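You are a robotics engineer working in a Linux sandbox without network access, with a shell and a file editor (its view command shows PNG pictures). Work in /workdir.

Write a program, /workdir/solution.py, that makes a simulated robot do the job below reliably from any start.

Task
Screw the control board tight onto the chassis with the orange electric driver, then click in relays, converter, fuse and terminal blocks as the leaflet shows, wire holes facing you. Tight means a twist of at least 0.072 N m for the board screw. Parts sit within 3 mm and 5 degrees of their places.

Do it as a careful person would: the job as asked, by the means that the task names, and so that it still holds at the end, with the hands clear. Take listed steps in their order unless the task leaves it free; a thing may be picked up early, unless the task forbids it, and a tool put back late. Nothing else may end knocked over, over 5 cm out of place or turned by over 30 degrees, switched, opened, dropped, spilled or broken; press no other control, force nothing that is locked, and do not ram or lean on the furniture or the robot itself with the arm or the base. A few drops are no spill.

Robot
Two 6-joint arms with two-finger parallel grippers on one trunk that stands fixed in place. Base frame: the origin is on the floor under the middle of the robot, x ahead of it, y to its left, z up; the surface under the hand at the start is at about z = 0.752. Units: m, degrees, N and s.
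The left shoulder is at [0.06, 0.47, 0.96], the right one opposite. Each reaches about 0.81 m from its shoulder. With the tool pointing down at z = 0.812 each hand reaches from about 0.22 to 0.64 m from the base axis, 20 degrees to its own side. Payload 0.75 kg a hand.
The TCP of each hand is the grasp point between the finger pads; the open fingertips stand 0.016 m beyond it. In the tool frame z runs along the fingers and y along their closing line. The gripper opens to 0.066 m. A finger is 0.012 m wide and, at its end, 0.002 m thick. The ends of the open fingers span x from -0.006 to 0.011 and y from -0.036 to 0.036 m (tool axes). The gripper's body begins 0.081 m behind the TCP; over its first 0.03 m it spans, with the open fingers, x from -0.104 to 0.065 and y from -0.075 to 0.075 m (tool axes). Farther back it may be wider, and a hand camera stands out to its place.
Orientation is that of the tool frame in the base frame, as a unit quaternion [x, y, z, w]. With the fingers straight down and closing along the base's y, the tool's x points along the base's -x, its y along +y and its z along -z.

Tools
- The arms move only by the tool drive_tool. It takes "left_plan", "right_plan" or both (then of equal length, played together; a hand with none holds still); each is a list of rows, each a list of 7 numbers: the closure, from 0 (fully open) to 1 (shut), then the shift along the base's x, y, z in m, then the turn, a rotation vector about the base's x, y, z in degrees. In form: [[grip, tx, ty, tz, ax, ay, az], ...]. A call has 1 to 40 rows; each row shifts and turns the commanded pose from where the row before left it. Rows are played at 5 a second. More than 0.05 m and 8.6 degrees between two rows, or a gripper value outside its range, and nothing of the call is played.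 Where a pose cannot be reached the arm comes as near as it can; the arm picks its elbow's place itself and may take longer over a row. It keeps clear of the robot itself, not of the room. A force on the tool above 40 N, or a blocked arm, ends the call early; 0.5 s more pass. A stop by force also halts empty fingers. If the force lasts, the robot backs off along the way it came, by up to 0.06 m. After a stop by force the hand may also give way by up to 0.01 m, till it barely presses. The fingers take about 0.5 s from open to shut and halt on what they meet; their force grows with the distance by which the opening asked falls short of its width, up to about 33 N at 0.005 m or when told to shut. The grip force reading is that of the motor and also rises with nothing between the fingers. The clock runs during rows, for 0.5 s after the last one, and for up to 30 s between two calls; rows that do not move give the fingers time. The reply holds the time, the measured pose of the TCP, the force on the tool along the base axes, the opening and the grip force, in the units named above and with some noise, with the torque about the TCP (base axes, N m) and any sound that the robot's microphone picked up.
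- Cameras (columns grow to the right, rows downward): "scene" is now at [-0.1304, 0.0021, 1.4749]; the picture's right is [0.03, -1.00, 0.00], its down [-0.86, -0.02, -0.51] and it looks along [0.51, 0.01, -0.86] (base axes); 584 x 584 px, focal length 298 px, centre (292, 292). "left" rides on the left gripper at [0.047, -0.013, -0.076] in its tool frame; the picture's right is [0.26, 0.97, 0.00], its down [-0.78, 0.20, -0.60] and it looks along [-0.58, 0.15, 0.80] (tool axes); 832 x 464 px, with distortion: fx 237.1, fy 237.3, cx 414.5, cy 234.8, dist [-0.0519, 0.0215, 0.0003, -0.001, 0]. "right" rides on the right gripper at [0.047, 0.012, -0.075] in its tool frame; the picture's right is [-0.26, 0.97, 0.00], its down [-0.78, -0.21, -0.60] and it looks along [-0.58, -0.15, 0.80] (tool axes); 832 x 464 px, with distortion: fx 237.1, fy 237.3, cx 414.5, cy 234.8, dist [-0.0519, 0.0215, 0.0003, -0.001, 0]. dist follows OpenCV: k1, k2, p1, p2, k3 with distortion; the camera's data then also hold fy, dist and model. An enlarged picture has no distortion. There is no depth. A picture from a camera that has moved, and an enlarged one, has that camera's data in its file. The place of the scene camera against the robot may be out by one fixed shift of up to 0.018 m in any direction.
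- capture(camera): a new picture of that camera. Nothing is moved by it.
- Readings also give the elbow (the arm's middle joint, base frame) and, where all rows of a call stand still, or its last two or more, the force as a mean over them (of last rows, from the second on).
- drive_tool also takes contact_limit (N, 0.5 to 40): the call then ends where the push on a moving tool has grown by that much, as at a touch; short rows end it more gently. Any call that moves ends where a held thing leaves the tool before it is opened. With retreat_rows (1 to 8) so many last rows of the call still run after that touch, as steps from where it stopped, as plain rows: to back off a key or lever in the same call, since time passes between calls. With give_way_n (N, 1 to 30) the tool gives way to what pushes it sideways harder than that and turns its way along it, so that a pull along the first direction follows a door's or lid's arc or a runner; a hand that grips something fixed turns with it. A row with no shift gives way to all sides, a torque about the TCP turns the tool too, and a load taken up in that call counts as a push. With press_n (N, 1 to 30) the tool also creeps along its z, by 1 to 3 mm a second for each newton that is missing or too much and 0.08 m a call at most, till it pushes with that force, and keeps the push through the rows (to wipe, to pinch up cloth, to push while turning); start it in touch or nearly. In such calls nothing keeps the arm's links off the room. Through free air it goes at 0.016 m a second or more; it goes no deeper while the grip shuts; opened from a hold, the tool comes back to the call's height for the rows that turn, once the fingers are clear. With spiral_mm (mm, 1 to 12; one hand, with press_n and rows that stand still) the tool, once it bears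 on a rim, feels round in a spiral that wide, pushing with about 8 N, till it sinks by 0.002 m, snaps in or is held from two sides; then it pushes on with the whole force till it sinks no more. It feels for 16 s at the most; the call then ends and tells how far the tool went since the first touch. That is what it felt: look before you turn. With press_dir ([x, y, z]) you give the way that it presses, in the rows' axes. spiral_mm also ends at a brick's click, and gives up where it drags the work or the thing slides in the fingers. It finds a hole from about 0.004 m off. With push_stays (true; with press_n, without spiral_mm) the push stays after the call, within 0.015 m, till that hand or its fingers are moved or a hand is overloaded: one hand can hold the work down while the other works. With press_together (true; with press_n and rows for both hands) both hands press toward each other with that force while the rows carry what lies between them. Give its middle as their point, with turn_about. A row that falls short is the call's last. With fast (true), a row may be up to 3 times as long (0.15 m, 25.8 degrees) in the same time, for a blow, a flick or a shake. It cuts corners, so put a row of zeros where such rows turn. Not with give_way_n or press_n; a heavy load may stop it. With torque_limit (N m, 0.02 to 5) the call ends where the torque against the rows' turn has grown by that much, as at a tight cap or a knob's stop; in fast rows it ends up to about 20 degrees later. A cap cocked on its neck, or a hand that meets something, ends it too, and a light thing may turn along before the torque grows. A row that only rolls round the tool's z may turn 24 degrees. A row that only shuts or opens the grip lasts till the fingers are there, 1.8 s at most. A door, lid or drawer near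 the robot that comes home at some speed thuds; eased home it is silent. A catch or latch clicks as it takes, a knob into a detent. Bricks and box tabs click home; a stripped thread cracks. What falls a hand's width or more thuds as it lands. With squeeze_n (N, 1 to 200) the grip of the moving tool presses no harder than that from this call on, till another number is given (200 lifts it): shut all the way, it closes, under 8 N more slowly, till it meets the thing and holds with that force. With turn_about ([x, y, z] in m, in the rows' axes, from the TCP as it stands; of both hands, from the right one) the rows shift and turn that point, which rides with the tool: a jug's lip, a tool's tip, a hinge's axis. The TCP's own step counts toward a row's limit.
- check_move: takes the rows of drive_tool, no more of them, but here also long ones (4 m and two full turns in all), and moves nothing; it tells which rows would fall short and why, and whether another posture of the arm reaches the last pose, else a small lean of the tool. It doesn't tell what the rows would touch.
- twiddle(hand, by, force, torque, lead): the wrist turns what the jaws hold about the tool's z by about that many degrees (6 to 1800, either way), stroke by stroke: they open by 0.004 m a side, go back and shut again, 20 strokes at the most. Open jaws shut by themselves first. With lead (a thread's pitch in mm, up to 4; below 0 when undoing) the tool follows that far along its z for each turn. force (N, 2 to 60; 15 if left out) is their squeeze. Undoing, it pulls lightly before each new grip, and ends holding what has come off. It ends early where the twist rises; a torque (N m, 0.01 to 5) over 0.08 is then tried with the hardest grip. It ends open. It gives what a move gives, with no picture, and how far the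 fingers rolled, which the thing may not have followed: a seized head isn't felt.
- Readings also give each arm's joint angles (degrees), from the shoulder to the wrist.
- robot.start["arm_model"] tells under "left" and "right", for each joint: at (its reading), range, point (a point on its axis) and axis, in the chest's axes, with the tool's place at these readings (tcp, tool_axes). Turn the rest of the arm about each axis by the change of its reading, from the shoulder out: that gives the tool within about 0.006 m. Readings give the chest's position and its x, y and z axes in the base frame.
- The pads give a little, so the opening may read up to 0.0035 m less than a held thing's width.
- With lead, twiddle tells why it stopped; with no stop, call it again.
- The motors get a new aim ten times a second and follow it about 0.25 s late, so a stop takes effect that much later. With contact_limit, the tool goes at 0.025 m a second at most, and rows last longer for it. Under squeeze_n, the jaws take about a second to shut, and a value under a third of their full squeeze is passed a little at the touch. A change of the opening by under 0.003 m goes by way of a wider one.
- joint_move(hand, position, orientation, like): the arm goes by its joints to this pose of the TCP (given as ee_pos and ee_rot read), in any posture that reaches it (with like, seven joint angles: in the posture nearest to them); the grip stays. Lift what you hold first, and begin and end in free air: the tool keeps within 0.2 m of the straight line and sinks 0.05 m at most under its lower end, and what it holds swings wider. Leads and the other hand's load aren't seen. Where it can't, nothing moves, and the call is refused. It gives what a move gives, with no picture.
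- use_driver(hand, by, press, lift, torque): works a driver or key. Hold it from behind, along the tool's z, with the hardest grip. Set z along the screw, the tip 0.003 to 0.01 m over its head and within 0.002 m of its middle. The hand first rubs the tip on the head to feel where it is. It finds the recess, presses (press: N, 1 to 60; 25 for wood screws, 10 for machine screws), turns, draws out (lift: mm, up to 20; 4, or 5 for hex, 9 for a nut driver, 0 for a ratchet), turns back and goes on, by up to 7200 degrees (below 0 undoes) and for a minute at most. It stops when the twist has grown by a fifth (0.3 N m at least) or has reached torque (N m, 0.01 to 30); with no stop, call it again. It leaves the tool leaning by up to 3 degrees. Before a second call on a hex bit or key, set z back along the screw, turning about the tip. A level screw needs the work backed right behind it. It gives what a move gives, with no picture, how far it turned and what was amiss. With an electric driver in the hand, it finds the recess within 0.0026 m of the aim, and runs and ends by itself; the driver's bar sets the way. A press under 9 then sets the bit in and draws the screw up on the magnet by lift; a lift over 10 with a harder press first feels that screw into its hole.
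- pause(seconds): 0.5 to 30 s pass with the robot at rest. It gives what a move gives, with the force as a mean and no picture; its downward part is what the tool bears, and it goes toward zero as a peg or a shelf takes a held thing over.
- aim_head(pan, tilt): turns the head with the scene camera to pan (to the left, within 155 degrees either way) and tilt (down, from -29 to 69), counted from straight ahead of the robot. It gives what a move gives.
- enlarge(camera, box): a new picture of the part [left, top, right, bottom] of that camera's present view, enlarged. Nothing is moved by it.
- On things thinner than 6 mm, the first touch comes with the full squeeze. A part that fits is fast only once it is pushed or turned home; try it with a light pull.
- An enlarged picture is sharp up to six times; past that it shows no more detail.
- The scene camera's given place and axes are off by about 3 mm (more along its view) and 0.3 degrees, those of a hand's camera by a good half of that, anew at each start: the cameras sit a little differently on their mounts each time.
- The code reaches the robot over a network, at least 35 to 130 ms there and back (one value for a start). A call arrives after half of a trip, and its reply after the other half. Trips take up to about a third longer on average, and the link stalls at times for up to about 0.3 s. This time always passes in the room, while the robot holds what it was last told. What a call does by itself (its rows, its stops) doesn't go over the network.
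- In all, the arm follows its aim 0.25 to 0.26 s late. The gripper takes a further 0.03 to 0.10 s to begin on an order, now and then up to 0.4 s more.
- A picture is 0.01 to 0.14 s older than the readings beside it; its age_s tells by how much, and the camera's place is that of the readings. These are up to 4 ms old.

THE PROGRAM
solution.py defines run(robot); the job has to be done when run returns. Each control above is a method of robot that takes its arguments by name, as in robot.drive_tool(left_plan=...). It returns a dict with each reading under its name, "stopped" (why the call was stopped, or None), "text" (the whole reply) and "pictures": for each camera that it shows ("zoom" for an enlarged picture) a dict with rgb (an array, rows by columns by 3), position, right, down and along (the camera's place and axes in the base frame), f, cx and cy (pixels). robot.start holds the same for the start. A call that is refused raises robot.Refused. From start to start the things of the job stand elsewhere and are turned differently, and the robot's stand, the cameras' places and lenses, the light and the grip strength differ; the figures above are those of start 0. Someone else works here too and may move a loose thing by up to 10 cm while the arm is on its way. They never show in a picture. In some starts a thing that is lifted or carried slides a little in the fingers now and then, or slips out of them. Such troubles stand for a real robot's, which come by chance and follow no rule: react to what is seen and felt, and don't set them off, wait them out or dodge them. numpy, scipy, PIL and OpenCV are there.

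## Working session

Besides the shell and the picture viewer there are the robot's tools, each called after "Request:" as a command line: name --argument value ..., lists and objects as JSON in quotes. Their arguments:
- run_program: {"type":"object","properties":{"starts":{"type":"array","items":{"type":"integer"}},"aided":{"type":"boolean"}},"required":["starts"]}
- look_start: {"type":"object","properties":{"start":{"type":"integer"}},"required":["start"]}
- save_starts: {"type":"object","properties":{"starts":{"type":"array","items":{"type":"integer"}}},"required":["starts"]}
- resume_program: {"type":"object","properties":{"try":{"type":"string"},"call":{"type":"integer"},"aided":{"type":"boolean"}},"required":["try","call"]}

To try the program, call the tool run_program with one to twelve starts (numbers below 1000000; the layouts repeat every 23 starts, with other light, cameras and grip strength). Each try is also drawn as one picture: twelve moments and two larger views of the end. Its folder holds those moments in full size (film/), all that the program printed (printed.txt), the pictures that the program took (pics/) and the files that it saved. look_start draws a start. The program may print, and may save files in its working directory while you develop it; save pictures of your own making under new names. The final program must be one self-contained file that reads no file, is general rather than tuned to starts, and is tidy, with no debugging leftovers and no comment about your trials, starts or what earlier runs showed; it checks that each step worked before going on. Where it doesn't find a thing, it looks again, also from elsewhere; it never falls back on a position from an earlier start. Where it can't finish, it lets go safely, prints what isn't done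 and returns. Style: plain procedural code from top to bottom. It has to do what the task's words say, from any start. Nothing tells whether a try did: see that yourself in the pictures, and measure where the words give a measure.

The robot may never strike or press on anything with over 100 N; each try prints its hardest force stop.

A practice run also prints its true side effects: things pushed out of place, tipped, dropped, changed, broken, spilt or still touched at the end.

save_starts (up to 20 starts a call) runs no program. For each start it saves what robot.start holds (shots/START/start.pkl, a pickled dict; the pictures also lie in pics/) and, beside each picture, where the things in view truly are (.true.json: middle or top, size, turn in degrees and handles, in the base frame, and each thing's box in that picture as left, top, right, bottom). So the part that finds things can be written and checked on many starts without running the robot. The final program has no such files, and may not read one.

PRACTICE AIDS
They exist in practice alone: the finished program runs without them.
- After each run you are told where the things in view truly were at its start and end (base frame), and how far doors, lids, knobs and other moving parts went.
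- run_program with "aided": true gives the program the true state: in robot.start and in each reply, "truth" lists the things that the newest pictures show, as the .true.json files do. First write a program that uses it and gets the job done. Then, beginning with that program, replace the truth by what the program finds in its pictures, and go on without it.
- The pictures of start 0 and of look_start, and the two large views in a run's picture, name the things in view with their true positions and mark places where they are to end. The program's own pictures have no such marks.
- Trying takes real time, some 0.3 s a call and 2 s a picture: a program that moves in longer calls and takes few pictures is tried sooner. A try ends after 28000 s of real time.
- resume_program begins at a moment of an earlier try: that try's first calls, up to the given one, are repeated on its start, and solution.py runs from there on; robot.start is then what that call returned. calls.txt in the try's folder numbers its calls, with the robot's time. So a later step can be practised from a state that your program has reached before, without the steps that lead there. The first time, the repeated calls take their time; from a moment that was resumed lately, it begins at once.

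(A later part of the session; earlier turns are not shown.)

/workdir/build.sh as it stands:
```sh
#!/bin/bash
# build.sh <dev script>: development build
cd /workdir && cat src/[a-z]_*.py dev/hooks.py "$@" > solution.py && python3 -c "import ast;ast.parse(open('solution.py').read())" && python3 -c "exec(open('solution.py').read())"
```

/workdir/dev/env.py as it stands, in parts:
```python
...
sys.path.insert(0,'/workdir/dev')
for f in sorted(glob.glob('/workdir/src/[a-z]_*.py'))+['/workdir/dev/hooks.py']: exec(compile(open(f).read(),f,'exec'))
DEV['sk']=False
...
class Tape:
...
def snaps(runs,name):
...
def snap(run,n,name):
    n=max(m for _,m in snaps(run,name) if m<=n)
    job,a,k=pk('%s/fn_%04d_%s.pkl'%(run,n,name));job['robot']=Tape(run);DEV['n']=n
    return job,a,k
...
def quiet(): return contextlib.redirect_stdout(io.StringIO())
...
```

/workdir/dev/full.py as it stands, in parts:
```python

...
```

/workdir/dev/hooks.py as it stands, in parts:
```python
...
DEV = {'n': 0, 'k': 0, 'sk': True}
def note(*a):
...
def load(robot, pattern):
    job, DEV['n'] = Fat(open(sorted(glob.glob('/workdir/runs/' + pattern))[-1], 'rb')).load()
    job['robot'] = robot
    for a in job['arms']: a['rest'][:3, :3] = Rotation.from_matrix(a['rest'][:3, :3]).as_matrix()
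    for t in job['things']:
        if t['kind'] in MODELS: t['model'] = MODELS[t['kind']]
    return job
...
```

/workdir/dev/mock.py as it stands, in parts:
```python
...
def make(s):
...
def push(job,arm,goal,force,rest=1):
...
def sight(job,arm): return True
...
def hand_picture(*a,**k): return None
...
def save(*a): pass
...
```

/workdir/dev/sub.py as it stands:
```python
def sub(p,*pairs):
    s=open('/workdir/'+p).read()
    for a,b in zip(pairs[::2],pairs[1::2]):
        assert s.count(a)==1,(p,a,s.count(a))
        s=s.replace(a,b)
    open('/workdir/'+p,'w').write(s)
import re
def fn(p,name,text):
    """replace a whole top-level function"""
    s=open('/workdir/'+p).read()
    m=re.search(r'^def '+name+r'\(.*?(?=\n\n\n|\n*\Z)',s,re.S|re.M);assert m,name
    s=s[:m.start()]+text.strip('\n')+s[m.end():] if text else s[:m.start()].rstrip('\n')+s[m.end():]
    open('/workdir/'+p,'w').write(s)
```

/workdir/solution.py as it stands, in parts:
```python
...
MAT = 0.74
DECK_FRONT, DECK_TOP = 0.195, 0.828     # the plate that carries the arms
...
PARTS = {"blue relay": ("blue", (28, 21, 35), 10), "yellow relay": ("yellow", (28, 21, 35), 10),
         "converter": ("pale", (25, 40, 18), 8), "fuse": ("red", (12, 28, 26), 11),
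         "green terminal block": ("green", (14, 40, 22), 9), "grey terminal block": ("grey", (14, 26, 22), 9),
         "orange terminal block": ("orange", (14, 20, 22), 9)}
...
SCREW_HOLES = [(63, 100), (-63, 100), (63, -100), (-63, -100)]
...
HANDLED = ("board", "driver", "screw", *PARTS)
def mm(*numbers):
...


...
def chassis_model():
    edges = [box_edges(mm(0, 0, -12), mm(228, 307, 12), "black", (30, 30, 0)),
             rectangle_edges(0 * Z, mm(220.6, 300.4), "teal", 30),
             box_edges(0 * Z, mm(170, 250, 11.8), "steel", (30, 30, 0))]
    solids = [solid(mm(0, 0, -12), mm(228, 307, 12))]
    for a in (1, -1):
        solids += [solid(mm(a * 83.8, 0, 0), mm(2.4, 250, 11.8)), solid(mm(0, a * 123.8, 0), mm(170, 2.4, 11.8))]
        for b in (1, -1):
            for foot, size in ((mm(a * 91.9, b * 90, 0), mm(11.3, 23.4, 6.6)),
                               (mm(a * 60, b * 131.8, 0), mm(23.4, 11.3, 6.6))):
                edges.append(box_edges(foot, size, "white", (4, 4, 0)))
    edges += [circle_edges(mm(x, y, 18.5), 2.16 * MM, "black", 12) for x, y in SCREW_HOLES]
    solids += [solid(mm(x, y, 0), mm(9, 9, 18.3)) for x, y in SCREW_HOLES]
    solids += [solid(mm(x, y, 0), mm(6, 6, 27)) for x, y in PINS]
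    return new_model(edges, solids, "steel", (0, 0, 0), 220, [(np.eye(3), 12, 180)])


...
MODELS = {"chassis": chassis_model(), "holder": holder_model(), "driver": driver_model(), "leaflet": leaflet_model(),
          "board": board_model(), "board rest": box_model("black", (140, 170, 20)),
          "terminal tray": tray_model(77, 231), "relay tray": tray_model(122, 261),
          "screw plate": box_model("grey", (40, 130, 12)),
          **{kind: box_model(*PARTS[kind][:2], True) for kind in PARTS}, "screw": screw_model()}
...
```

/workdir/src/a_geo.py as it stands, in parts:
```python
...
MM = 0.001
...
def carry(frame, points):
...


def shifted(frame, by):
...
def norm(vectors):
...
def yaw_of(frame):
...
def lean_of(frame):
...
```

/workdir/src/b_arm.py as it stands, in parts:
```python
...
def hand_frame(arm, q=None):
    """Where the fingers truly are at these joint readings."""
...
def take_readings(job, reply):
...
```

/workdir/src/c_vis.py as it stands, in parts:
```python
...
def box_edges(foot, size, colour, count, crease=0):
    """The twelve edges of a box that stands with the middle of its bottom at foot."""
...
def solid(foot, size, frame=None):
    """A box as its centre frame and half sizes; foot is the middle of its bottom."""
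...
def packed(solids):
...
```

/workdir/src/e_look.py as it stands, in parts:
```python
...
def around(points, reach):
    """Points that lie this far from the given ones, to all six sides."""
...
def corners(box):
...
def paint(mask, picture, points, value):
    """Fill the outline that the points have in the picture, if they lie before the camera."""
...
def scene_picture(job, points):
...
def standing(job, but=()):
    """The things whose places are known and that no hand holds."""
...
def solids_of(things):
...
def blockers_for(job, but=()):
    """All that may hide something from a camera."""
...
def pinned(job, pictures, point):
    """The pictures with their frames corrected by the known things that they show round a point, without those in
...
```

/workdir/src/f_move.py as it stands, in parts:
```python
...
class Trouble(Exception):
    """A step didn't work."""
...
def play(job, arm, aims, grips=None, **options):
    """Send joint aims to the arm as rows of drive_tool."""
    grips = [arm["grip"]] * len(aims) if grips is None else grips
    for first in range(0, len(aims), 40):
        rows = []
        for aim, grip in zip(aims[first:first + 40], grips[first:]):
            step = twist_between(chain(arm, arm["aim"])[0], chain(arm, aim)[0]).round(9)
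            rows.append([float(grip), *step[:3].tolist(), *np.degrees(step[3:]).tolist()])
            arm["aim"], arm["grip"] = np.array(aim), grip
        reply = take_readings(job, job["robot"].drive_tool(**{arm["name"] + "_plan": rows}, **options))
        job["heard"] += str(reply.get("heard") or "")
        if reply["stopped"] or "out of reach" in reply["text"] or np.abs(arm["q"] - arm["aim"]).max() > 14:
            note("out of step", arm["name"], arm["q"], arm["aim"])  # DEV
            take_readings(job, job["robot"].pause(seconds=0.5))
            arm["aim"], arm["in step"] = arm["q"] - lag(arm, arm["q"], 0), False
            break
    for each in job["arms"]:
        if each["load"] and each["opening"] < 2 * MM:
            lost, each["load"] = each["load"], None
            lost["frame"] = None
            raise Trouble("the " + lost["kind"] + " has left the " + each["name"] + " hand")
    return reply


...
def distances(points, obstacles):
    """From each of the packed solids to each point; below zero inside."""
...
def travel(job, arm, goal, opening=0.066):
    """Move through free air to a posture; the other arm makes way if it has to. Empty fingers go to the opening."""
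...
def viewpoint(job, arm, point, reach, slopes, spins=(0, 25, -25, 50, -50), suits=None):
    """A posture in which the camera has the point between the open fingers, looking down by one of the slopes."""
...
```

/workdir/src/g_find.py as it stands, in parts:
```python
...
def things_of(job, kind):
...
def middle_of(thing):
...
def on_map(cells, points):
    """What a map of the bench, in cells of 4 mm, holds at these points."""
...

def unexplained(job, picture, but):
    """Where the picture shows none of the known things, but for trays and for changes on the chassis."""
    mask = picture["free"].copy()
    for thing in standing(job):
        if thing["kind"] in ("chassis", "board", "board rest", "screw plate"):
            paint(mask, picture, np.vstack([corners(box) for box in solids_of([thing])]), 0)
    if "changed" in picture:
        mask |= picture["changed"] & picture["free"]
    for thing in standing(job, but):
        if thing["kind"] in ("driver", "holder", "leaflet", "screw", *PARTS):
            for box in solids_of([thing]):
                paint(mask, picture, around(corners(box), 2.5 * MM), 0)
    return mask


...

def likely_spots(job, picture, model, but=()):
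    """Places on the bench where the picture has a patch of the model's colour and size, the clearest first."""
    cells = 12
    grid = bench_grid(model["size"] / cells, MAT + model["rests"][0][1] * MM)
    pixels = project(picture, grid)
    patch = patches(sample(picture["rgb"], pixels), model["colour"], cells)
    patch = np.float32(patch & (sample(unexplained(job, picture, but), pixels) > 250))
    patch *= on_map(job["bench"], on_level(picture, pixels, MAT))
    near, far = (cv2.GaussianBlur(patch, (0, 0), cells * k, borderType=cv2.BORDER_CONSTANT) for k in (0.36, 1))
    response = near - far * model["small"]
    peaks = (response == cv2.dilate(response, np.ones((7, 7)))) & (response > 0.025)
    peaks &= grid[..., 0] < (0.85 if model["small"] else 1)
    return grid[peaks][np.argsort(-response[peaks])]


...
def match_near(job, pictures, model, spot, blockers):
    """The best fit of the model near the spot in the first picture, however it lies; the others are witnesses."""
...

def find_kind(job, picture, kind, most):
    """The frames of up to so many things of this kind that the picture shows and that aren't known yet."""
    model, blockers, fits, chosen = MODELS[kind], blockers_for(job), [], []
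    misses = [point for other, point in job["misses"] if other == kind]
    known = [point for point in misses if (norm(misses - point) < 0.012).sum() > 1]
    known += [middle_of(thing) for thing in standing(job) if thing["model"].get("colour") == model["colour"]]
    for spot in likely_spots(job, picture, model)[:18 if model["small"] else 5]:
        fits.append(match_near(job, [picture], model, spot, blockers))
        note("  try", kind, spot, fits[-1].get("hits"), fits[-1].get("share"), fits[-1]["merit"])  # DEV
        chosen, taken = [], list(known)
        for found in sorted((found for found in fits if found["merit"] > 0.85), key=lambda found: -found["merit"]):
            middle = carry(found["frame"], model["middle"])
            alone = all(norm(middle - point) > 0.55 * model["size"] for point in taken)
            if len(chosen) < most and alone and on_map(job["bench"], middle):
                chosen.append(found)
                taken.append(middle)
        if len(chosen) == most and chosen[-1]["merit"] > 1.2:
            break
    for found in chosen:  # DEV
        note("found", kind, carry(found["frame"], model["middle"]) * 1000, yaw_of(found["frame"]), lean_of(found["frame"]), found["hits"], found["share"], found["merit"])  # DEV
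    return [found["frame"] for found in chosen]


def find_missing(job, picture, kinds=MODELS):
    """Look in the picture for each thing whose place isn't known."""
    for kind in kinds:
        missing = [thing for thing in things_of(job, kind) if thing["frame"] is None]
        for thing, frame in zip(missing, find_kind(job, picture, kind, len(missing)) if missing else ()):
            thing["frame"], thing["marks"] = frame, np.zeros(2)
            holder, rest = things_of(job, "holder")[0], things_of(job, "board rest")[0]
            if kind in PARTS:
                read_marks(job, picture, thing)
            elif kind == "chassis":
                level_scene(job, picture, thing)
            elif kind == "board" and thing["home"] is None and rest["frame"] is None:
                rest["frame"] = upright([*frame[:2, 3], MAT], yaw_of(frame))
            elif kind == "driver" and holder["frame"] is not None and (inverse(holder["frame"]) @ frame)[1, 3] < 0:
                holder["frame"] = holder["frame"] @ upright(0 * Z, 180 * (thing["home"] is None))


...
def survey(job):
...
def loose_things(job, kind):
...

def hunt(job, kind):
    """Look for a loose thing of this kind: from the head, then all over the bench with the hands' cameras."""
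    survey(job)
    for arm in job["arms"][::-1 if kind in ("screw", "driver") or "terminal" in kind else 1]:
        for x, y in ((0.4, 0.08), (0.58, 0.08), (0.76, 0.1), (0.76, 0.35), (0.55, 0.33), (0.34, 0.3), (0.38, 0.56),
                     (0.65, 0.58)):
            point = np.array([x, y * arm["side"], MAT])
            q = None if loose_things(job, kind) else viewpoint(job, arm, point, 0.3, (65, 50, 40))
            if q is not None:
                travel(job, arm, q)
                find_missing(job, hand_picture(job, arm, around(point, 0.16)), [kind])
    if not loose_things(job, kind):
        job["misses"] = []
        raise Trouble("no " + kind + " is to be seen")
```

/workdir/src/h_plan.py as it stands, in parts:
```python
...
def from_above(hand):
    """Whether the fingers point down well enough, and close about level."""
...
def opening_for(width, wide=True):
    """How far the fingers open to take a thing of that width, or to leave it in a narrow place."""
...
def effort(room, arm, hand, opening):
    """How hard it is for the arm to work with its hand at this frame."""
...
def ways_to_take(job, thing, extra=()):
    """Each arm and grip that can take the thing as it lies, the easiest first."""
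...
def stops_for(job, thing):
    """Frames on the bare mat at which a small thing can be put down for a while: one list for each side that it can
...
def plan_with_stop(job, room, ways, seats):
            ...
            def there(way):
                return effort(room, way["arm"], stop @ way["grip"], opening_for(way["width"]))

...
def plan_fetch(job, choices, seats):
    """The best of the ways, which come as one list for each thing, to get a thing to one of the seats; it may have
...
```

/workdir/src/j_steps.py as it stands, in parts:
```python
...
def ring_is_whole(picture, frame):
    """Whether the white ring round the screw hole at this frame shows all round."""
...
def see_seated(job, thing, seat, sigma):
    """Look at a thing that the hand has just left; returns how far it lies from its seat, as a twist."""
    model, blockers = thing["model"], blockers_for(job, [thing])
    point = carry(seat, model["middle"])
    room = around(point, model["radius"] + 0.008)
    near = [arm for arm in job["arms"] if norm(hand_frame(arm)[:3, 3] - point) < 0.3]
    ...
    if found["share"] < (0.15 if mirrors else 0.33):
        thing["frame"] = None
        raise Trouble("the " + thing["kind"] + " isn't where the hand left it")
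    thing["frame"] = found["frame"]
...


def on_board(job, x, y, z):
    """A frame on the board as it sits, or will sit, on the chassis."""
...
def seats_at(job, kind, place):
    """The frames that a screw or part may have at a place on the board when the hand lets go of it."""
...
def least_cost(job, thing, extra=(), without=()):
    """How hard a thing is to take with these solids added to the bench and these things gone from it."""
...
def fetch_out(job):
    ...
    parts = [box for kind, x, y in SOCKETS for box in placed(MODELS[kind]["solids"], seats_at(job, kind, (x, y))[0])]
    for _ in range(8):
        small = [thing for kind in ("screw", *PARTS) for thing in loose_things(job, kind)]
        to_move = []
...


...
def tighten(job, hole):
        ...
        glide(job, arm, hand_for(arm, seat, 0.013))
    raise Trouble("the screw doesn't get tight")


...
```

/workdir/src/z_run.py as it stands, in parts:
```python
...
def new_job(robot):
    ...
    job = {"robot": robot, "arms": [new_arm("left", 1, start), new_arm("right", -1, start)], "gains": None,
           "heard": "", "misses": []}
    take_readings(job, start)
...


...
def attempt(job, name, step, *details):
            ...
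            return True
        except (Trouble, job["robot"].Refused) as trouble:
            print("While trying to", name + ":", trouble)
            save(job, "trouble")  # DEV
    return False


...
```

```bash
cd /workdir; python3 - <<'E'
import sys; sys.path.insert(0,'dev')
from sub import *
fn('src/g_find.py','unexplained','''
def unexplained(job, picture, but, on_work):
    """Where the picture shows none of the known things but trays; or, with on_work, where it shows their plates."""
    taken, work = np.zeros((2, *picture["free"].shape), np.uint8)
    for thing in standing(job, but):
        boxes = solids_of([thing])
        if thing["kind"] in ("chassis", "board", "board rest", "screw plate"):
            paint(work, picture, np.vstack([corners(box) for box in boxes]), 1)
            boxes = boxes[1:]
        for box in [] if thing["kind"] == "bench" or "tray" in thing["kind"] else boxes:
            paint(taken, picture, around(corners(box), 2.5 * MM), 1)
    return picture["free"] * ((work == on_work) & (taken == 0))
''')
sub('src/g_find.py','def likely_spots(job, picture, model, but=()):','def likely_spots(job, picture, model, but=(), on_work=False):',
'unexplained(job, picture, but), pixels','unexplained(job, picture, but, on_work), pixels',
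'def find_kind(job, picture, kind, most):','def find_kind(job, picture, kind, most, on_work):',
'likely_spots(job, picture, model)[:18','likely_spots(job, picture, model, (), on_work)[:18',
'''        for found in sorted((found for found in fits if found["merit"] > 0.85), key=lambda found: -found["merit"]):''',
'''        good = [found for found in fits if found["merit"] > (1.15 if on_work else 0.85)]
        for found in sorted(good, key=lambda found: -found["merit"]):''',
'''    for kind in kinds:
        missing = [thing for thing in things_of(job, kind) if thing["frame"] is None]
        for thing, frame in zip(missing, find_kind(job, picture, kind, len(missing)) if missing else ()):''',
'''    for kind, on_work in [(kind, False) for kind in kinds] + [(kind, True) for kind in kinds if kind in HANDLED]:
        missing = [thing for thing in things_of(job, kind) if thing["frame"] is None]
        for thing, frame in zip(missing, find_kind(job, picture, kind, len(missing), on_work) if missing else ()):''')
E
cat > /tmp/t.py <<'E'
exec(open('dev/env.py').read())
ts=take_stock
def take_stock(job,p): keep['p']=p; ts(job,p)
for run,n in snaps('02[56]*','survey')[int(sys.argv[1])::2]:
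    if run in('025_start49','025_start55') and n>20 and n!=snaps(run,'survey')[1][1]: continue
    keep={}
    job,a,k=snap(run,n,'survey')
    for t in job['things'][1:]: t['model']=MODELS[t['kind']]
    park=lambda *a:None
    while job['robot'].L[DEV['n']+1][1]!='capture':
        DEV['n']+=1
    take_readings(job,job['robot'].L[DEV['n']][3]) if 'left_ee_pos' in job['robot'].L[DEV['n']][3] else 0
    with quiet(): survey(job)
    p=keep['p'];out=[];t0=time.time()
    for kind in ('screw',*PARTS):
        M=MODELS[kind];F=[match_near(job,[p],M,s,blockers_for(job)) for s in likely_spots(job,p,M,(),True)[:18]]
        F=sorted(F,key=lambda f:-f['merit'])
        if F and F[0]['merit']>.8: out.append('%s %.2f %d/%d %s'%(kind[:6],F[0]['merit'],F[0]['hits'],F[0]['shown'],F[0]['frame'][:3,3]))
    print(run,n,'%.0fs'%(time.time()-t0),[t['kind'] for t in job['things'] if t['frame'] is None],*out,sep=' | ')
E
python3 /tmp/t.py 0 > /tmp/a.txt & python3 /tmp/t.py 1 > /tmp/b.txt; wait; cat /tmp/a.txt /tmp/b.txt
```

```text
025_start46 | 6 | 11s | [] | screw 1.64 19/24 [0.53 0.03 0.75] | conver 0.91 34/76 [ 0.3  -0.37  0.75]
025_start46 | 770 | 10s | [] | screw 1.62 16/21 [0.53 0.05 0.75] | conver 0.88 34/76 [ 0.3  -0.37  0.75]
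025_start49 | 196 | 10s | [] | screw 1.64 20/25 [ 0.57 -0.1   0.75] | conver 0.97 26/76 [ 0.35 -0.22  0.75]
025_start52 | 375 | 10s | [] | screw 1.59 15/19 [0.63 0.03 0.75] | conver 0.93 23/75 [ 0.4  -0.27  0.75] | green  0.89 15/24 [ 0.56 -0.05  0.77]
025_start55 | 6 | 10s | [] | screw 1.69 20/24 [0.58 0.01 0.75] | conver 1.06 23/60 [ 0.35 -0.12  0.75]
026_start47 | 6 | 11s | [] | screw 1.57 12/15 [0.63 0.1  0.75] | conver 1.07 31/75 [ 0.4  -0.31  0.75]
026_start51 | 6 | 10s | [] | screw 1.62 20/25 [ 0.58 -0.1   0.75] | conver 1.09 39/76 [0.3  0.24 0.76] | grey t 0.86 16/28 [0.38 0.15 0.74]
026_start53 | 6 | 10s | [] | screw 1.66 21/25 [ 0.53 -0.05  0.75] | conver 0.95 24/60 [ 0.31 -0.17  0.75] | grey t 1.10 8/13 [0.32 0.38 0.74]
026_start57 | 6 | 9s | [] | screw 1.61 19/24 [0.58 0.01 0.75] | conver 1.12 24/60 [ 0.35 -0.12  0.75]
025_start46 | 407 | 11s | [] | screw 1.61 17/21 [0.53 0.04 0.75] | conver 0.90 34/77 [ 0.3  -0.37  0.75]
025_start49 | 6 | 10s | [] | screw 1.69 21/25 [ 0.57 -0.1   0.75] | conver 0.99 22/77 [ 0.35 -0.31  0.75]
025_start52 | 6 | 10s | [] | screw 1.42 23/30 [ 0.46 -0.18  0.75] | conver 0.97 23/75 [ 0.4  -0.27  0.75]
025_start52 | 443 | 10s | [] | screw 1.58 13/16 [0.63 0.03 0.75] | conver 0.96 27/75 [ 0.4  -0.27  0.75] | green  0.80 23/38 [ 0.58 -0.01  0.77]
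025_start55 | 36 | 11s | [] | screw 1.63 19/23 [0.58 0.01 0.75] | conver 1.07 25/60 [ 0.35 -0.12  0.75]
026_start50 | 6 | 11s | [] | screw 1.61 17/22 [0.53 0.05 0.75]
026_start52 | 6 | 10s | [] | screw 1.39 22/30 [ 0.46 -0.18  0.75] | conver 0.97 23/75 [ 0.4  -0.27  0.75]
026_start54 | 6 | 11s | [] | screw 1.63 20/25 [ 0.53 -0.16  0.75] | conver 0.95 33/76 [ 0.3  -0.37  0.75] | grey t 0.87 9/14 [0.31 0.26 0.74]
026_start61 | 6 | 10s | [] | screw 1.69 22/25 [ 0.58 -0.09  0.75] | conver 0.98 26/76 [ 0.35 -0.22  0.75]
```

```bash
cd /workdir; python3 - <<'E'
import sys; sys.path.insert(0,'dev')
from sub import *
sub('src/d_models.py','''                edges.append(box_edges(foot, size, "white", (4, 4, 0)))
''','''                edges.append(box_edges(foot, size, "white", (4, 4, 0)))
                solids.append(solid(foot, size))
            solids.append(solid(mm(a * 102, b * 142, 0), mm(8, 8, 2)))
''')
E
sed -i "s/F\[0\]\['frame'\]\[:3,3\]/carry(inverse(things_of(job,'chassis')[0]['frame']),F[0]['frame'][:3,3])*1000\/\/1/; s/('screw',\*PARTS)/('screw',)/" /tmp/t.py; python3 /tmp/t.py 0 > /tmp/a.txt & python3 /tmp/t.py 1 > /tmp/b.txt; wait; cat /tmp/a.txt /tmp/b.txt
```

```text
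025_start46 | 6 | 2s | [] | screw 1.14 8/14 [-113. -209.  -13.]
025_start46 | 770 | 2s | [] | screw 1.26 3/3 [-100. -339.  -10.]
025_start49 | 196 | 2s | [] | screw 1.13 10/15 [31. 79. 22.]
025_start52 | 375 | 2s | [] | screw 1.11 7/8 [-120. -208.  -10.]
025_start55 | 6 | 2s | [] | screw 1.18 8/9 [-127.  410.  -13.]
026_start47 | 6 | 2s | [] | screw 1.12 16/25 [-176.  205.    8.]
026_start51 | 6 | 2s | [] | screw 1.29 19/25 [-108.  229.    7.]
026_start53 | 6 | 2s | [] | screw 1.43 8/8 [-124.  218.  -13.]
026_start57 | 6 | 2s | [] | screw 1.38 8/8 [-162.  197.  -13.]
025_start46 | 407 | 2s | [] | screw 1.27 3/3 [-100. -339.  -10.]
025_start49 | 6 | 2s | [] | screw 1.44 8/8 [-151.  225.  -13.]
025_start52 | 6 | 2s | [] | screw 1.18 15/22 [-75. 177.   8.]
025_start52 | 443 | 2s | [] | screw 1.18 2/2 [ -99. -212.  -10.]
025_start55 | 36 | 2s | [] | screw 1.42 14/20 [-118. -115.  -13.]
026_start50 | 6 | 2s | [] | screw 1.16 0/0 [-150.  437.  -13.]
026_start52 | 6 | 2s | [] | screw 1.19 15/22 [-75. 177.   8.]
026_start54 | 6 | 2s | [] | screw 1.16 8/13 [-113. -209.  -12.]
026_start61 | 6 | 2s | [] | screw 1.61 17/17 [-169.  244.  -12.]
```

```bash
cd /workdir; python3 - <<'E'
import sys; sys.path.insert(0,'dev')
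from sub import *
fn('src/g_find.py','find_kind','''
def find_kind(job, picture, kind, most, near=None):
    """The frames of up to so many things of this kind that the picture shows and that aren't known yet: on the mat and
    the trays or, near a given point, on the work itself."""
    model, blockers, fits, chosen = MODELS[kind], blockers_for(job), [], []
    misses = [point for other, point in job["misses"] if other == kind]
    known = [point for point in misses if (norm(misses - point) < 0.012).sum() > 1]
    known += [middle_of(thing) for thing in standing(job) if thing["model"].get("colour") == model["colour"]]
    spots = likely_spots(job, picture, model, on_work=near is not None)
    for spot in [spot for spot in spots if near is None or norm((spot - near)[:2]) < 0.16][:5 + 13 * model["small"]]:
        found = match_near(job, [picture], model, spot, blockers)
        note("  try", kind, spot, found.get("hits"), found.get("share"), found["merit"])  # DEV
        if found["merit"] > 0.85 and (near is None or found["merit"] > 1.1 and found["hits"] > 10):
            fits.append(found)
        chosen, taken = [], list(known)
        for found in sorted(fits, key=lambda each: -each["merit"]):
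            middle = carry(found["frame"], model["middle"])
            alone = all(norm(middle - point) > 0.55 * model["size"] for point in taken)
            if len(chosen) < most and alone and on_map(job["bench"], middle):
                chosen.append(found)
                taken.append(middle)
        if len(chosen) == most and chosen[-1]["merit"] > 1.2 and near is None:
            break
    for found in chosen:  # DEV
        note("found", kind, carry(found["frame"], model["middle"]) * 1000, yaw_of(found["frame"]), lean_of(found["frame"]), found["hits"], found["share"], found["merit"])  # DEV
    return [found["frame"] for found in chosen]
''')
sub('src/g_find.py',
'''    for kind, on_work in [(kind, False) for kind in kinds] + [(kind, True) for kind in kinds if kind in HANDLED]:
        missing = [thing for thing in things_of(job, kind) if thing["frame"] is None]
        for thing, frame in zip(missing, find_kind(job, picture, kind, len(missing), on_work) if missing else ()):
            thing["frame"], thing["marks"] = frame, np.zeros(2)''',
'''    for kind in kinds:
        missing = [thing for thing in things_of(job, kind) if thing["frame"] is None]
        frames = find_kind(job, picture, kind, len(missing)) if missing else []
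        if len(frames) < len(missing) and kind in job["lost at"]:
            frames += find_kind(job, picture, kind, 1, job["lost at"][kind])
        for thing, frame in zip(missing, frames):
            thing["frame"], thing["marks"] = frame, np.zeros(2)''')
fn('src/g_find.py','hunt','''
def hunt(job, kind):
    """Look for a loose thing of this kind: from the head, then with the hands' cameras where it was lost, behind the
    chassis and all over the bench."""
    survey(job)
    first = job["lost at"].get(kind, middle_of(things_of(job, "chassis")[0]) + X * 0.13) * [1, 1, 0] + Z * MAT
    points = [np.array([x, y * side, MAT]) for side in (-1, 1) for x, y in (
        (0.4, 0.08), (0.58, 0.08), (0.76, 0.1), (0.76, 0.35), (0.55, 0.33), (0.34, 0.3), (0.38, 0.56), (0.65, 0.58))]
    for point in [first] + sorted(points, key=lambda point: norm(point - first)):
        arm = job["arms"][int(point[1] < 0)]
        q = None if loose_things(job, kind) else viewpoint(job, arm, point, 0.25, (75, 62, 50, 40))
        if q is not None:
            travel(job, arm, q)
            sight(job, arm)
            find_missing(job, hand_picture(job, arm, around(point, 0.15)), [kind])
    if not loose_things(job, kind):
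        job["misses"] = []
        raise Trouble("no " + kind + " is to be seen")
''')
sub('src/f_move.py','''            lost["frame"] = None
''','''            lost["frame"], job["lost at"][lost["kind"]] = None, hand_frame(each)[:3, 3]
''')
sub('src/j_steps.py','''        thing["frame"] = None
        raise Trouble("the " + thing["kind"] + " isn't where the hand left it")''','''        thing["frame"], job["lost at"][thing["kind"]] = None, point
        raise Trouble("the " + thing["kind"] + " isn't where the hand left it")''',
'''    raise Trouble("the screw doesn't get tight")''','''    ring = on_board(job, *hole, 0)
    if ring_is_whole(pinned(job, [scene_picture(job, around(ring[:3, 3], 0.02))], ring[:3, 3])[0], ring):
        screws[0]["seat"], screws[0]["frame"], job["lost at"]["screw"] = None, None, ring[:3, 3]
    raise Trouble("the screw doesn't get tight")''')
sub('src/z_run.py','"misses": []}','"misses": [], "lost at": {}}',
'''        except (Trouble, job["robot"].Refused) as trouble:
            print("While trying to", name + ":", trouble)
''','''        except Exception as trouble:
            print("While trying to", name + ":", trouble)
            if not isinstance(trouble, Trouble): import traceback; traceback.print_exc(file=sys.stdout)  # DEV
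''','''            except (Trouble, job["robot"].Refused) as trouble:''','''            except Exception as trouble:''')
sub('dev/hooks.py',"    job['robot'] = robot\n","    job['robot'] = robot; job.setdefault('lost at', {})\n")
sub('dev/env.py',"job['robot']=Tape(run);","job['robot']=Tape(run);job.setdefault('lost at',{});")
E
python3 dev/tsurvey.py '026*' > /tmp/a.txt & python3 dev/tsurvey.py '025*' > /tmp/b.txt; wait; cat /tmp/a.txt /tmp/b.txt | sed -E 's/\| leaflet[^|]*//'; cat dev/mock.py | head -80
```

```text
026_start47 | [ 0.34 -0.66] | [1.   0.65] | 6.6s | [ 0.2 -2.9 -0. ] 
026_start50 | [ 0.24 -0.72] | [0.95 0.6 ] | 8.0s | [ 4.6 -5.3 -0. ] 
026_start51 | [ 0.28 -0.66] | [1.   0.66] | 6.9s | [1.1 0.9 0. ] 
026_start52 | [ 0.34 -0.71] | [1.   0.62] | 6.2s | [3.1 2.6 0. ] 
026_start53 | [ 0.24 -0.6 ] | [0.95 0.72] | 7.0s | [5.6 2.9 0. ] 
026_start54 | [ 0.23 -0.71] | [0.94 0.6 ] | 6.6s | [ 1.6 -6.5 -0. ] 
026_start57 | [ 0.28 -0.55] | [0.99 0.74] | 6.9s | [-2.1  3.8 -0. ] | screw [-158.5  389.2   -6.3] yaw 0 lean 82/0 [0. 0.]
026_start61 | [ 0.28 -0.64] | [0.99 0.66] | 5.9s | [ 0.7  4.2 -0. ] 
025_start46 | [ 0.24 -0.72] | [0.95 0.6 ] | 6.1s | [ 2.7 -6.2 -0. ] | yellow relay [3.8 1.7 0.5] yaw -1 lean 0/0 [1. 1.] | fuse [ 4.2 -0.7 -0. ] yaw -0 lean 0/0 [1. 1.]
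025_start49 | [ 0.28 -0.65] | [0.98 0.66] | 6.5s | [-4.8  2.2 -0. ] | yellow relay [-3.8 -1.2  0.5] yaw 0 lean 0/0 [1. 1.] | screw [ 3.6 -1.8 -0. ] yaw 0 lean 0/0 [0. 0.]
025_start52 | [ 0.34 -0.71] | [1.   0.62] | 6.5s | [ 3.2  2.7 -0. ]
025_start55 | [ 0.28 -0.55] | [0.99 0.74] | 7.2s | [-2.1  3.   0. ] | driver [4.  2.1 0. ] yaw -0 lean 0/0 [0. 0.] | relay tray [-4.3  0.   0. ] yaw 1 lean 0/0 [0. 0.] | green terminal block [ 3.8 -1.6 -0. ] yaw 1 lean 0/0 [1. 1.] | orange terminal block [ 4.9 -2.  -0. ] yaw -1 lean 0/0 [1. 1.] | screw [ 4.4 -0.9  0. ] yaw 0 lean 0/0 [0. 0.] | screw [ 4.1 -1.  -0. ] yaw 0 lean 0/0 [0. 0.]
"""whole job on a kinematic stand-in, vision stubbed: checks reach, routes and plans"""
exec(open('/workdir/dev/env.py').read())
import io,contextlib,traceback
NAMES={'white converter':'converter','red fuse carrier':'fuse','board screw':'screw','control board':'board','control chassis':'chassis','electric cross screwdriver':'driver'}
class Mock:
    class Refused(Exception): pass
    def __init__(s,start): s.start=start;s.r={'t':0};s.rows=0;s.calls=0
def truth_of(s):
    T={}
    for c in ['scene','left','right']:
        for t in json.load(open(f'/workdir/shots/{s}/pics/000_{c}.true.json'))['things']:
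            if 'centre' in t: T[t['name'],tuple(t['centre'])]=t
    return list(T.values())
def make(s):
    robot=Mock(pickle.load(open(f'/workdir/shots/{s}/start.pkl','rb')));job=new_job(robot);rng=np.random.default_rng(s+int(os.environ.get('SEED',0))*100)
    job['things'][0]['model']={'solids':[solid(0*Z,(3,3,MAT))]}
    for t in truth_of(s):
        k=NAMES.get(t['name'],t['name'])
        L=[x for x in things_of(job,k) if x['frame'] is None]
        if not L: continue
        z={'board':.7616,'chassis':.752,'driver':.746}.get(k,t['foot_top_z'][0])
        f=upright([*t['centre'][:2],z],t['yaw']+90)
        if k=='screw' and t['tilt']>45: f=upright([*t['centre'][:2],z+.004],rng.uniform(0,360))@pose(rotation=turn(Y,82))@pose(-Z*.012)
        L[0]['frame']=f;L[0]['marks']=np.ones(2)
    c,d=things_of(job,'chassis')[0],things_of(job,'driver')[0]
    if c['frame'] is None: c['frame']=pose(d['frame'][:3,3]+mm(-141,288,6))
    d['frame']=pose(c['frame'][:3,3]+mm(145.5,-288,-6))
    things_of(job,'holder')[0]['frame']=pose(d['frame'][:3,3]+mm(0,-43,-6))
    things_of(job,'leaflet')[0]['frame']=pose(c['frame'][:3,3]+mm(255,40,-12))
    things_of(job,'board rest')[0]['frame']=shifted(things_of(job,'board')[0]['frame'],-Z*.0216)
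    for i,x in enumerate(things_of(job,'screw')):
        if x['frame'] is None: x['frame']=upright(c['frame'][:3,3]+mm(-150+20*i,-230-75*i,-2),rng.uniform(0,360))@pose(rotation=turn(Y,82))@pose(-Z*.012)
    for x in job['things']:
        if x['frame'] is None and x['kind'] in PARTS: x['frame']=upright(c['frame'][:3,3]+mm(-50,-500,-12),20);x['marks']=np.ones(2)
    g=bench_grid(.004,MAT+.003);job['bench']=np.uint8((g[...,0]>c['frame'][0,3]-.2)&(np.abs(g[...,1]-c['frame'][1,3])<.65))
    job['bare']=np.uint8(np.min([distances(g.reshape(-1,3),packed([b]))[0] for b in solids_of(standing(job)[1:])],0).reshape(g.shape[:2])>.004)
    for a in job['arms']:
        a['error']=rng.normal(size=len(ERROR_SIGMA))*ERROR_SIGMA*.6;a['q']=a['park'].copy();a['aim']=a['q'].copy();a['in step']=True
    return job
WORST=[]
def play(job,arm,aims,grips=None,**o):
    r=job['robot'];r.rows+=len(aims);r.calls+=1
    for a in aims:
        st=twist_between(chain(arm,arm['aim'])[0],chain(arm,a)[0]);assert norm(st[:3])<.05 and np.degrees(norm(st[3:]))<8.6,st
        arm['aim']=np.array(a)
    if grips: arm['grip']=grips[-1]
    arm['q']=arm['aim'].copy();arm['opening']=arm['width'] if arm['grip']==1 else (1-arm['grip'])*.066
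    job['heard']='snap'
    return {'stopped':None}
def lag(a,q,w): return np.zeros(6)
def push(job,arm,goal,force,rest=1):
    q=joints_for(arm,goal,arm['q'])
    if q is None: raise Trouble('push reach')
    return play(job,arm,paced(arm,[arm['aim'],q],.02)+[q]*2)
def drive(job,arm,seat): push(job,arm,hand_for(arm,seat),3);note('drive q',arm['name'],arm['q']);return .4
def sight(job,arm): return True
def survey(job):
    for a in job['arms']: park(job,a)
def look_closely(job,arm,thing): return None
def hand_picture(*a,**k): return None
def fit(p,m,f,*a,**k): return {'frame':f,'share':1,'hits':99,'shown':99}
search=fit
def measure_load(job,arm,*a,**k): return load_frame(arm)
def see_seated(job,thing,seat,sigma): thing['frame']=seat;return np.zeros(6)
def save(*a): pass
_close=close_on
def close_on(job,arm,thing,grip,width): arm['width']=width;_close(job,arm,thing,grip,width)
_watch=watch
def watch(job,arm,*a):
    w=_watch(job,arm,*a)
    if w is None: print('While: no watcher',arm['load']['kind'])
    return w
if __name__=='__main__':
  for s in map(int,sys.argv[1:]):
    job=make(s);o=io.StringIO();t0=time.time();steps=steps_of(job)[3:]
    with contextlib.redirect_stdout(o):
        try:
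            for st in steps:
                note('STEP',st[0],time.time()-t0)
                try: st[1](job,*st[2:])
```

```bash
cd /workdir; grep -h "found screw \[" /tmp/find_02*.txt | awk '{print $NF}' | sort -n | tr '\n' ' '; echo; grep -h "found screw \[" /tmp/find_026_start57.txt runs/019_start{2,17}/out.txt | cut -c1-100; grep -h "found screw \[" /tmp/find_010*.txt | awk '{print $NF}' | sort -n | head -20 | tr '\n' ' '; echo;  grep -h -E "found (.* relay|.*block|fuse|converter) \[" /tmp/find_0*.txt | awk '{print $NF}' | sort -n | head -20 | tr '\n' ' '
```

```text
1.06 1.07 1.1 1.12 1.15 1.15 1.15 1.17 1.22 1.24 1.25 1.25 1.25 1.26 1.3 1.3 1.31 1.32 1.33 1.33 1.33 1.35 1.35 1.35 1.37 1.37 1.37 1.38 1.38 1.41 1.41 1.41 1.42 1.42 1.43 1.43 1.44 1.45 1.45 1.46 1.46 1.46 1.47 1.49 1.49 1.52 1.54 1.59 
[17] found screw [ 338.76 -333.55  752.  ] -1.18 0.00864 19 0.792 1.33
[17] found screw [428.83 -76.58 752.  ] 0.474 0.0169 16 0.8 1.25
[17] found screw [623.6   23.23 752.  ] 0.726 0.00715 17 0.85 1.25
[17] found screw [463.38 411.07 744.  ] -88.8 82 1 1 1.07
[17] found screw [ 489.38 -236.55  752.  ] 1.72 0.0276 18 0.72 1.36
[17] found screw [574.48 -77.06 752.  ] -0.0932 0.00983 15 0.75 1.28
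[17] found screw [259.42 -18.65 752.  ] 0.181 0.0216 13 0.619 1.09
[17] found screw [577.42 450.21 755.99] 0.205 0.00576 14 0.636 0.995
[117] found screw [ 380.63 -281.2   756.  ] -0.0884 0.00776 14 0.609 0.997
[187] found screw [ 388.79 -281.52  748.01] -6.34 82 15 0.5 1.04
[263] found screw [ 496.93 -235.3   744.  ] -2.89 82 23 0.821 1.16
[263] found screw [471.63 292.37 744.  ] -98.8 82 24 0.923 0.9
[327] found screw [ 256.84 -182.75  744.  ] -44.4 82 21 0.778 0.996
[17] found screw [ 459.98 -340.64  756.  ] 0.277 0.0143 14 0.56 1.43
[17] found screw [ 544.18 -238.99  752.  ] 1.13 0.0102 21 0.808 1.4
[17] found screw [ 357.41 -371.52  752.  ] -0.736 0.015 19 0.792 1.39
[17] found screw [ 510.94 -386.51  744.  ] 171 82 19 0.704 0.987
0.881 1.02 1.12 1.14 1.22 1.28 1.28 1.28 1.31 1.32 1.34 1.35 1.35 1.35 1.35 1.35 1.36 1.38 1.39 1.41 
1.24 1.26 1.31 1.34 1.37 1.37 1.4 1.44 1.44 1.45 1.47 1.5 1.52 1.52 1.52 1.53 1.54 1.54 1.54 1.54 
```

```bash
cd /workdir; python3 - <<'E'
import sys; sys.path.insert(0,'dev')
from sub import *
sub('src/g_find.py','''        if found["merit"] > 0.85 and (near is None or found["merit"] > 1.1 and found["hits"] > 10):''',
'''        if found["merit"] > (0.85 if near is None else 1.05) and found["hits"] > (7 if near is None else 11):''')
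fn('src/g_find.py','hunt','''
def look_about(job, kind, count):
    """Look with the hands' cameras till so many loose things of this kind are known: where one was lost or else behind
    the chassis, then all over the bench."""
    first = job["lost at"].get(kind, middle_of(things_of(job, "chassis")[0]) + X * 0.13) * [1, 1, 0] + Z * MAT
    points = [np.array([x, y * side, MAT]) for side in (-1, 1) for x, y in (
        (0.4, 0.08), (0.58, 0.08), (0.76, 0.1), (0.76, 0.35), (0.55, 0.33), (0.34, 0.3), (0.38, 0.56), (0.65, 0.58))]
    for point in [first] + sorted(points, key=lambda point: norm(point - first)):
        arm = job["arms"][int(point[1] < 0)]
        q = viewpoint(job, arm, point, 0.25, (75, 62, 50, 40)) if len(loose_things(job, kind)) < count else None
        if q is not None:
            travel(job, arm, q)
            sight(job, arm)
            find_missing(job, hand_picture(job, arm, around(point, 0.15)), [kind])


def hunt(job, kind):
    """Find a loose thing of this kind."""
    survey(job)
    look_about(job, kind, 1)
    if not loose_things(job, kind):
        job["misses"] = []
        raise Trouble("no " + kind + " is to be seen")
''')
sub('src/j_steps.py','''    for _ in range(8):
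        small = [''','''    for kind in HANDLED:
        look_about(job, kind, len(things_of(job, kind)))
    for _ in range(8):
        small = [''')
sub('dev/mock.py','def push(job,arm,goal,force,rest=1):','def push(job,arm,goal,force,rest=1,stir=0):')
E
tail -12 dev/mock.py; (python3 dev/mock.py 9 1 4 > /tmp/a.txt & python3 dev/mock.py 11 19 5 > /tmp/b.txt; wait); cat /tmp/a.txt /tmp/b.txt | cut -c1-250
```

```text
    job=make(s);o=io.StringIO();t0=time.time();steps=steps_of(job)[3:]
    with contextlib.redirect_stdout(o):
        try:
            for st in steps:
                note('STEP',st[0],time.time()-t0)
                try: st[1](job,*st[2:])
                except Trouble as e: print('While',st[0],e);tidy_up(job)
            stand_down(job)
        except Exception: print('While crash',traceback.format_exc()[-500:].replace('\n','|'))
    L=o.getvalue().split('\n');open('/tmp/mock_%d.txt'%s,'w').write(o.getvalue())
    costs=[(float(l.split('cost ')[1].split()[0]),l.split('plan ')[1].split(' [')[0]) for l in L if '] plan ' in l]
    print(s,things_of(job,'chassis')[0]['frame'][:2,3],'cpu %.0f sim %.0f'%(time.time()-t0,job['robot'].rows*.2+job['robot'].calls*.65),'stops',sum('] plan ' in l and 'stop None' not in l for l in L),'over',sum('hand over' in l for l in L),[c for c in costs if c[0]>6],*[l[5:] for l in L if l.startswith('While')],sep=' | ',flush=True)
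9 | [0.48 0.1 ] | cpu 12 sim 128 | stops | 0 | over | 0 | [] |  set a screw at (-63, -100) no hand can get at the screw |  crash ~~^^^^^^^^^^^^^^^^^^^^^^^^^^^^^^^^^^|  File "/workdir/src/g_find.py", line 229, in find_kind|    spots = likely_spots(job
1 | [0.53 0.  ] | cpu 14 sim 168 | stops | 0 | over | 0 | [] |  crash     ~~~~~~~~~~~^^^^^^^^^^^^^^^^^^^|  File "/workdir/src/i_hand.py", line 150, in measure_tip|    views, blockers = load_views(job, arm, [watcher], Z * 0.015, 0.03)|                
4 | [ 0.43 -0.05] | cpu 14 sim 174 | stops | 0 | over | 0 | [] |  crash     ~~~~~~~~~~~^^^^^^^^^^^^^^^^^^^|  File "/workdir/src/i_hand.py", line 150, in measure_tip|    views, blockers = load_views(job, arm, [watcher], Z * 0.015, 0.03)|              
11 | [0.48 0.1 ] | cpu 24 sim 210 | stops | 2 | over | 0 | [] |  crash     ~~~~~~~~~~~^^^^^^^^^^^^^^^^^^^|  File "/workdir/src/i_hand.py", line 150, in measure_tip|    views, blockers = load_views(job, arm, [watcher], Z * 0.015, 0.03)|               
19 | [0.48 0.1 ] | cpu 12 sim 173 | stops | 0 | over | 0 | [] |  crash     ~~~~~~~~~~~^^^^^^^^^^^^^^^^^^^|  File "/workdir/src/i_hand.py", line 150, in measure_tip|    views, blockers = load_views(job, arm, [watcher], Z * 0.015, 0.03)|               
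5 | [0.48 0.  ] | cpu 19 sim 237 | stops | 2 | over | 0 | [] |  crash     ~~~~~~~~~~~^^^^^^^^^^^^^^^^^^^|  File "/workdir/src/i_hand.py", line 150, in measure_tip|    views, blockers = load_views(job, arm, [watcher], Z * 0.015, 0.03)|                
```

```bash
cd /workdir; python3 - <<'E'
import sys; sys.path.insert(0,'dev')
from sub import *
sub('dev/mock.py','def save(*a): pass','def save(*a): pass\nmeasure_tip=forget=save',"{'solids':[solid(0*Z,(3,3,MAT))]}","{'solids':[solid(0*Z,(3,3,MAT)),solid(0 * Z, (2 * DECK_FRONT, 1.3, DECK_TOP))]}")
E
(python3 dev/mock.py $(seq 0 2 22) > /tmp/a.txt & python3 dev/mock.py $(seq 1 2 21) > /tmp/b.txt; wait); cat /tmp/a.txt /tmp/b.txt | cut -c1-250
```

```text
0 | [ 0.43 -0.05] | cpu 20 sim 545 | stops | 1 | over | 0 | []
2 | [0.43 0.1 ] | cpu 16 sim 561 | stops | 1 | over | 0 | []
4 | [ 0.43 -0.05] | cpu 20 sim 554 | stops | 1 | over | 0 | [(13.1, 'blue relay')]
6 | [ 0.53 -0.05] | cpu 23 sim 609 | stops | 3 | over | 0 | [] | : no watcher yellow relay | : no watcher yellow relay
8 | [ 0.43 -0.05] | cpu 22 sim 562 | stops | 1 | over | 0 | [(9.31, 'blue relay')]
10 | [0.48 0.  ] | cpu 17 sim 559 | stops | 1 | over | 0 | []
12 | [ 0.43 -0.15] | cpu 22 sim 576 | stops | 1 | over | 0 | []
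14 | [ 0.43 -0.05] | cpu 20 sim 539 | stops | 1 | over | 0 | [] | : no watcher yellow relay
16 | [0.48 0.  ] | cpu 23 sim 603 | stops | 2 | over | 0 | []
18 | [0.43 0.  ] | cpu 25 sim 573 | stops | 2 | over | 0 | []
20 | [0.48 0.  ] | cpu 17 sim 533 | stops | 1 | over | 0 | []
22 | [0.48 0.  ] | cpu 28 sim 569 | stops | 3 | over | 0 | [(11.3, 'blue relay'), (9.15, 'green terminal block')] |  set a screw at (-63, -100) no hand can get at the screw |  tighten the screw at (-63, -100) no hand can get at the screw
1 | [0.53 0.  ] | cpu 22 sim 612 | stops | 3 | over | 0 | [(11.2, 'blue relay')] | : no watcher yellow relay | : no watcher blue relay
3 | [0.48 0.  ] | cpu 19 sim 537 | stops | 1 | over | 0 | []
5 | [0.48 0.  ] | cpu 23 sim 615 | stops | 3 | over | 0 | []
7 | [0.43 0.05] | cpu 20 sim 587 | stops | 1 | over | 0 | []
9 | [0.48 0.1 ] | cpu 28 sim 504 | stops | 0 | over | 2 | [] |  set a screw at (-63, -100) no hand can get at the screw |  tighten the screw at (-63, -100) no hand can get at the screw
11 | [0.48 0.1 ] | cpu 37 sim 658 | stops | 3 | over | 2 | [(11.8, 'orange terminal block')]
13 | [0.43 0.1 ] | cpu 19 sim 552 | stops | 0 | over | 0 | []
15 | [0.48 0.  ] | cpu 26 sim 579 | stops | 3 | over | 0 | []
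17 | [0.48 0.05] | cpu 27 sim 604 | stops | 3 | over | 0 | []
19 | [0.48 0.1 ] | cpu 22 sim 584 | stops | 0 | over | 2 | []
21 | [ 0.43 -0.15] | cpu 22 sim 573 | stops | 2 | over | 0 | [(9.46, 'blue relay')]
```

```bash
cd /workdir; cat > /tmp/t.py <<'E'
__name__='x'
exec(open('dev/mock.py').read())
for s in (9,22):
    job=make(s);c=things_of(job,'chassis')[0]['frame'][:3,3]
    for t in things_of(job,'screw'):
        w=ways_to_take(job,t)
        near=[(o['kind'],round(distances(middle_of(t)[None],packed(solids_of([o]))).min()*1000)) for o in standing(job,[t])[1:] if distances(middle_of(t)[None],packed(solids_of([o]))).min()<0.06]
        print(s,middle_of(t)*1000,round(lean_of(t['frame'])),w[0]['cost'] if w else None,near, [o['kind'] for o in standing(job,[t])[1:] if not w and least_cost(job,t,without=[o])<99])
E
python3 /tmp/t.py; grep -c . src/*.py | tr '\n' ' '; grep -n "def look_about" src/g_find.py
```

```text
9 [347. 252. 752.] 0 8.050721516550396e-06 [('chassis', 19), ('board', 49)] []
9 [362. -13. 752.] 0 1.0625283206615777 [('chassis', 4)] []
9 [ 370. -280.  750.] 82 0.33776937184011857 [('terminal tray', 55), ('green terminal block', 18), ('grey terminal block', 28)] []
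9 [ 390. -355.  750.] 82 0.058574679524797224 [('terminal tray', 40), ('green terminal block', 41), ('orange terminal block', 39)] []
22 [ 308. -248.  752.] 0 9.371328157925518e-10 [] []
22 [ 482. -173.  752.] 0 0.00016358730591869985 [('chassis', 19)] []
22 [ 370. -380.  750.] 82 3.180084842578405 [('grey terminal block', 18)] []
22 [ 390. -455.  750.] 82 0.042567298183614266 [] []
src/a_geo.py:50 src/b_arm.py:105 src/c_vis.py:217 src/d_models.py:125 src/e_look.py:155 src/f_move.py:236 src/g_find.py:283 src/h_plan.py:174 src/i_hand.py:262 src/j_steps.py:268 src/z_run.py:119 321:def look_about(job, kind, count):
```

```bash
cd /workdir; grep -E "plan screw|While" /tmp/mock_9.txt /tmp/mock_22.txt | cut -c1-160; cat > /tmp/t.py <<'E'
__name__='x'
exec(open('dev/mock.py').read())
for s in (9,22):
    job=make(s)
    t=things_of(job,'screw')[2]
    w=ways_to_take(job,t);print(yaw_of(t['frame']),[(x['arm']['name'],round(x['cost'],1),round(180-lean_of(x['grip']))) for x in w])
    print(plan_fetch(job,[w],seats_at(job,'screw',SCREW_HOLES[3])) is None)
    st=stops_for(job,t);print([len(x) for x in st],[ (from_above(st[1][0]@x['grip']),(st[1][0]@x['grip'])[2,3]) for x in w])
E
python3 /tmp/t.py
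```

```text
/tmp/mock_9.txt:[0] plan screw [0.35 0.25 0.75] left cost 0.0604 pitch 0 width 0.009 skew 0 stop None
/tmp/mock_9.txt:[0] plan screw [ 0.36 -0.01  0.75] left cost 1.26 pitch 15 width 0.009 skew 0 stop None
/tmp/mock_9.txt:[0] plan screw [ 0.39 -0.35  0.75] right cost 1.1 pitch 14.5 width 0.009 skew 0 stop None
/tmp/mock_9.txt:While set a screw at (-63, -100) no hand can get at the screw
/tmp/mock_9.txt:While tighten the screw at (-63, -100) no hand can get at the screw
/tmp/mock_22.txt:[0] plan screw [ 0.31 -0.25  0.75] right cost 0.222 pitch 0 width 0.009 skew 0 stop (array([ 0.33, -0.06,  0.74]), np.float64(0.0))
/tmp/mock_22.txt:[0] plan screw [ 0.33 -0.06  0.75] left cost 0.222 pitch 15 width 0.009 skew 0 stop None
/tmp/mock_22.txt:[0] plan screw [ 0.48 -0.17  0.75] right cost 1.03 pitch 30 width 0.009 skew 0 stop None
/tmp/mock_22.txt:[0] plan screw [ 0.39 -0.46  0.75] right cost 1.01 pitch 14.5 width 0.009 skew 0 stop None
/tmp/mock_22.txt:While set a screw at (-63, -100) no hand can get at the screw
/tmp/mock_22.txt:While tighten the screw at (-63, -100) no hand can get at the screw
-46.71028657076954 [('right', np.float64(0.3), 97), ('right', np.float64(0.5), 105), ('right', np.float64(0.6), 113), ('right', np.float64(0.7), 98), ('right', np.float64(0.8), 120), ('right', np.float64(0.8), 105), ('right', np.float64(0.9), 90), ('right', np.float64(1.1), 112), ('right', np.float64(1.3), 120), ('right', np.float64(1.4), 90), ('right', np.float64(1.6), 128), ('right', np.float64(1.7), 82), ('right', np.float64(2.4), 135)]
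True
[84, 84] [(np.True_, np.float64(0.7537824748700986)), (np.True_, np.float64(0.7528882179145832)), (np.True_, np.float64(0.7518434406942602)), (np.True_, np.float64(0.7555996958274307)), (np.True_, np.float64(0.7506660196370365)), (np.True_, np.float64(0.7555451895883102)), (np.True_, np.float64(0.7545109105763629)), (np.True_, np.float64(0.755294701562393)), (np.True_, np.float64(0.754852517669251)), (np.True_, np.float64(0.7554572876628913)), (np.True_, np.float64(0.7542262037978924)), (np.True_, np.float64(0.7550610612964812)), (np.True_, np.float64(0.7534264763523031))]
131.8848895555474 [('right', np.float64(3.2), 135)]
True
[84, 84] [(np.True_, np.float64(0.7534264763523031))]
```

```bash
cd /workdir; python3 - <<'E'
import sys; sys.path.insert(0,'dev')
from sub import *
sub('src/h_plan.py','''effort(room, way["arm"], stop @ way["grip"], opening_for(way["width"]))''','''effort(room, way["arm"], shifted(stop, Z * 0.003) @ way["grip"], opening_for(way["width"]))''')
sub('dev/mock.py','-230-75*i,-2)','-230-75*i,-8)')
E
(python3 dev/mock.py 9 > /tmp/a.txt & python3 dev/mock.py 22 > /tmp/b.txt; wait); cat /tmp/a.txt /tmp/b.txt | cut -c1-250; echo '{}' > dev/cfg.json; ./build.sh dev/full.py
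```

```text
9 | [0.48 0.1 ] | cpu 29 sim 576 | stops | 1 | over | 2 | []
22 | [0.48 0.  ] | cpu 30 sim 628 | stops | 4 | over | 0 | [(11.3, 'blue relay'), (9.15, 'green terminal block')]
```

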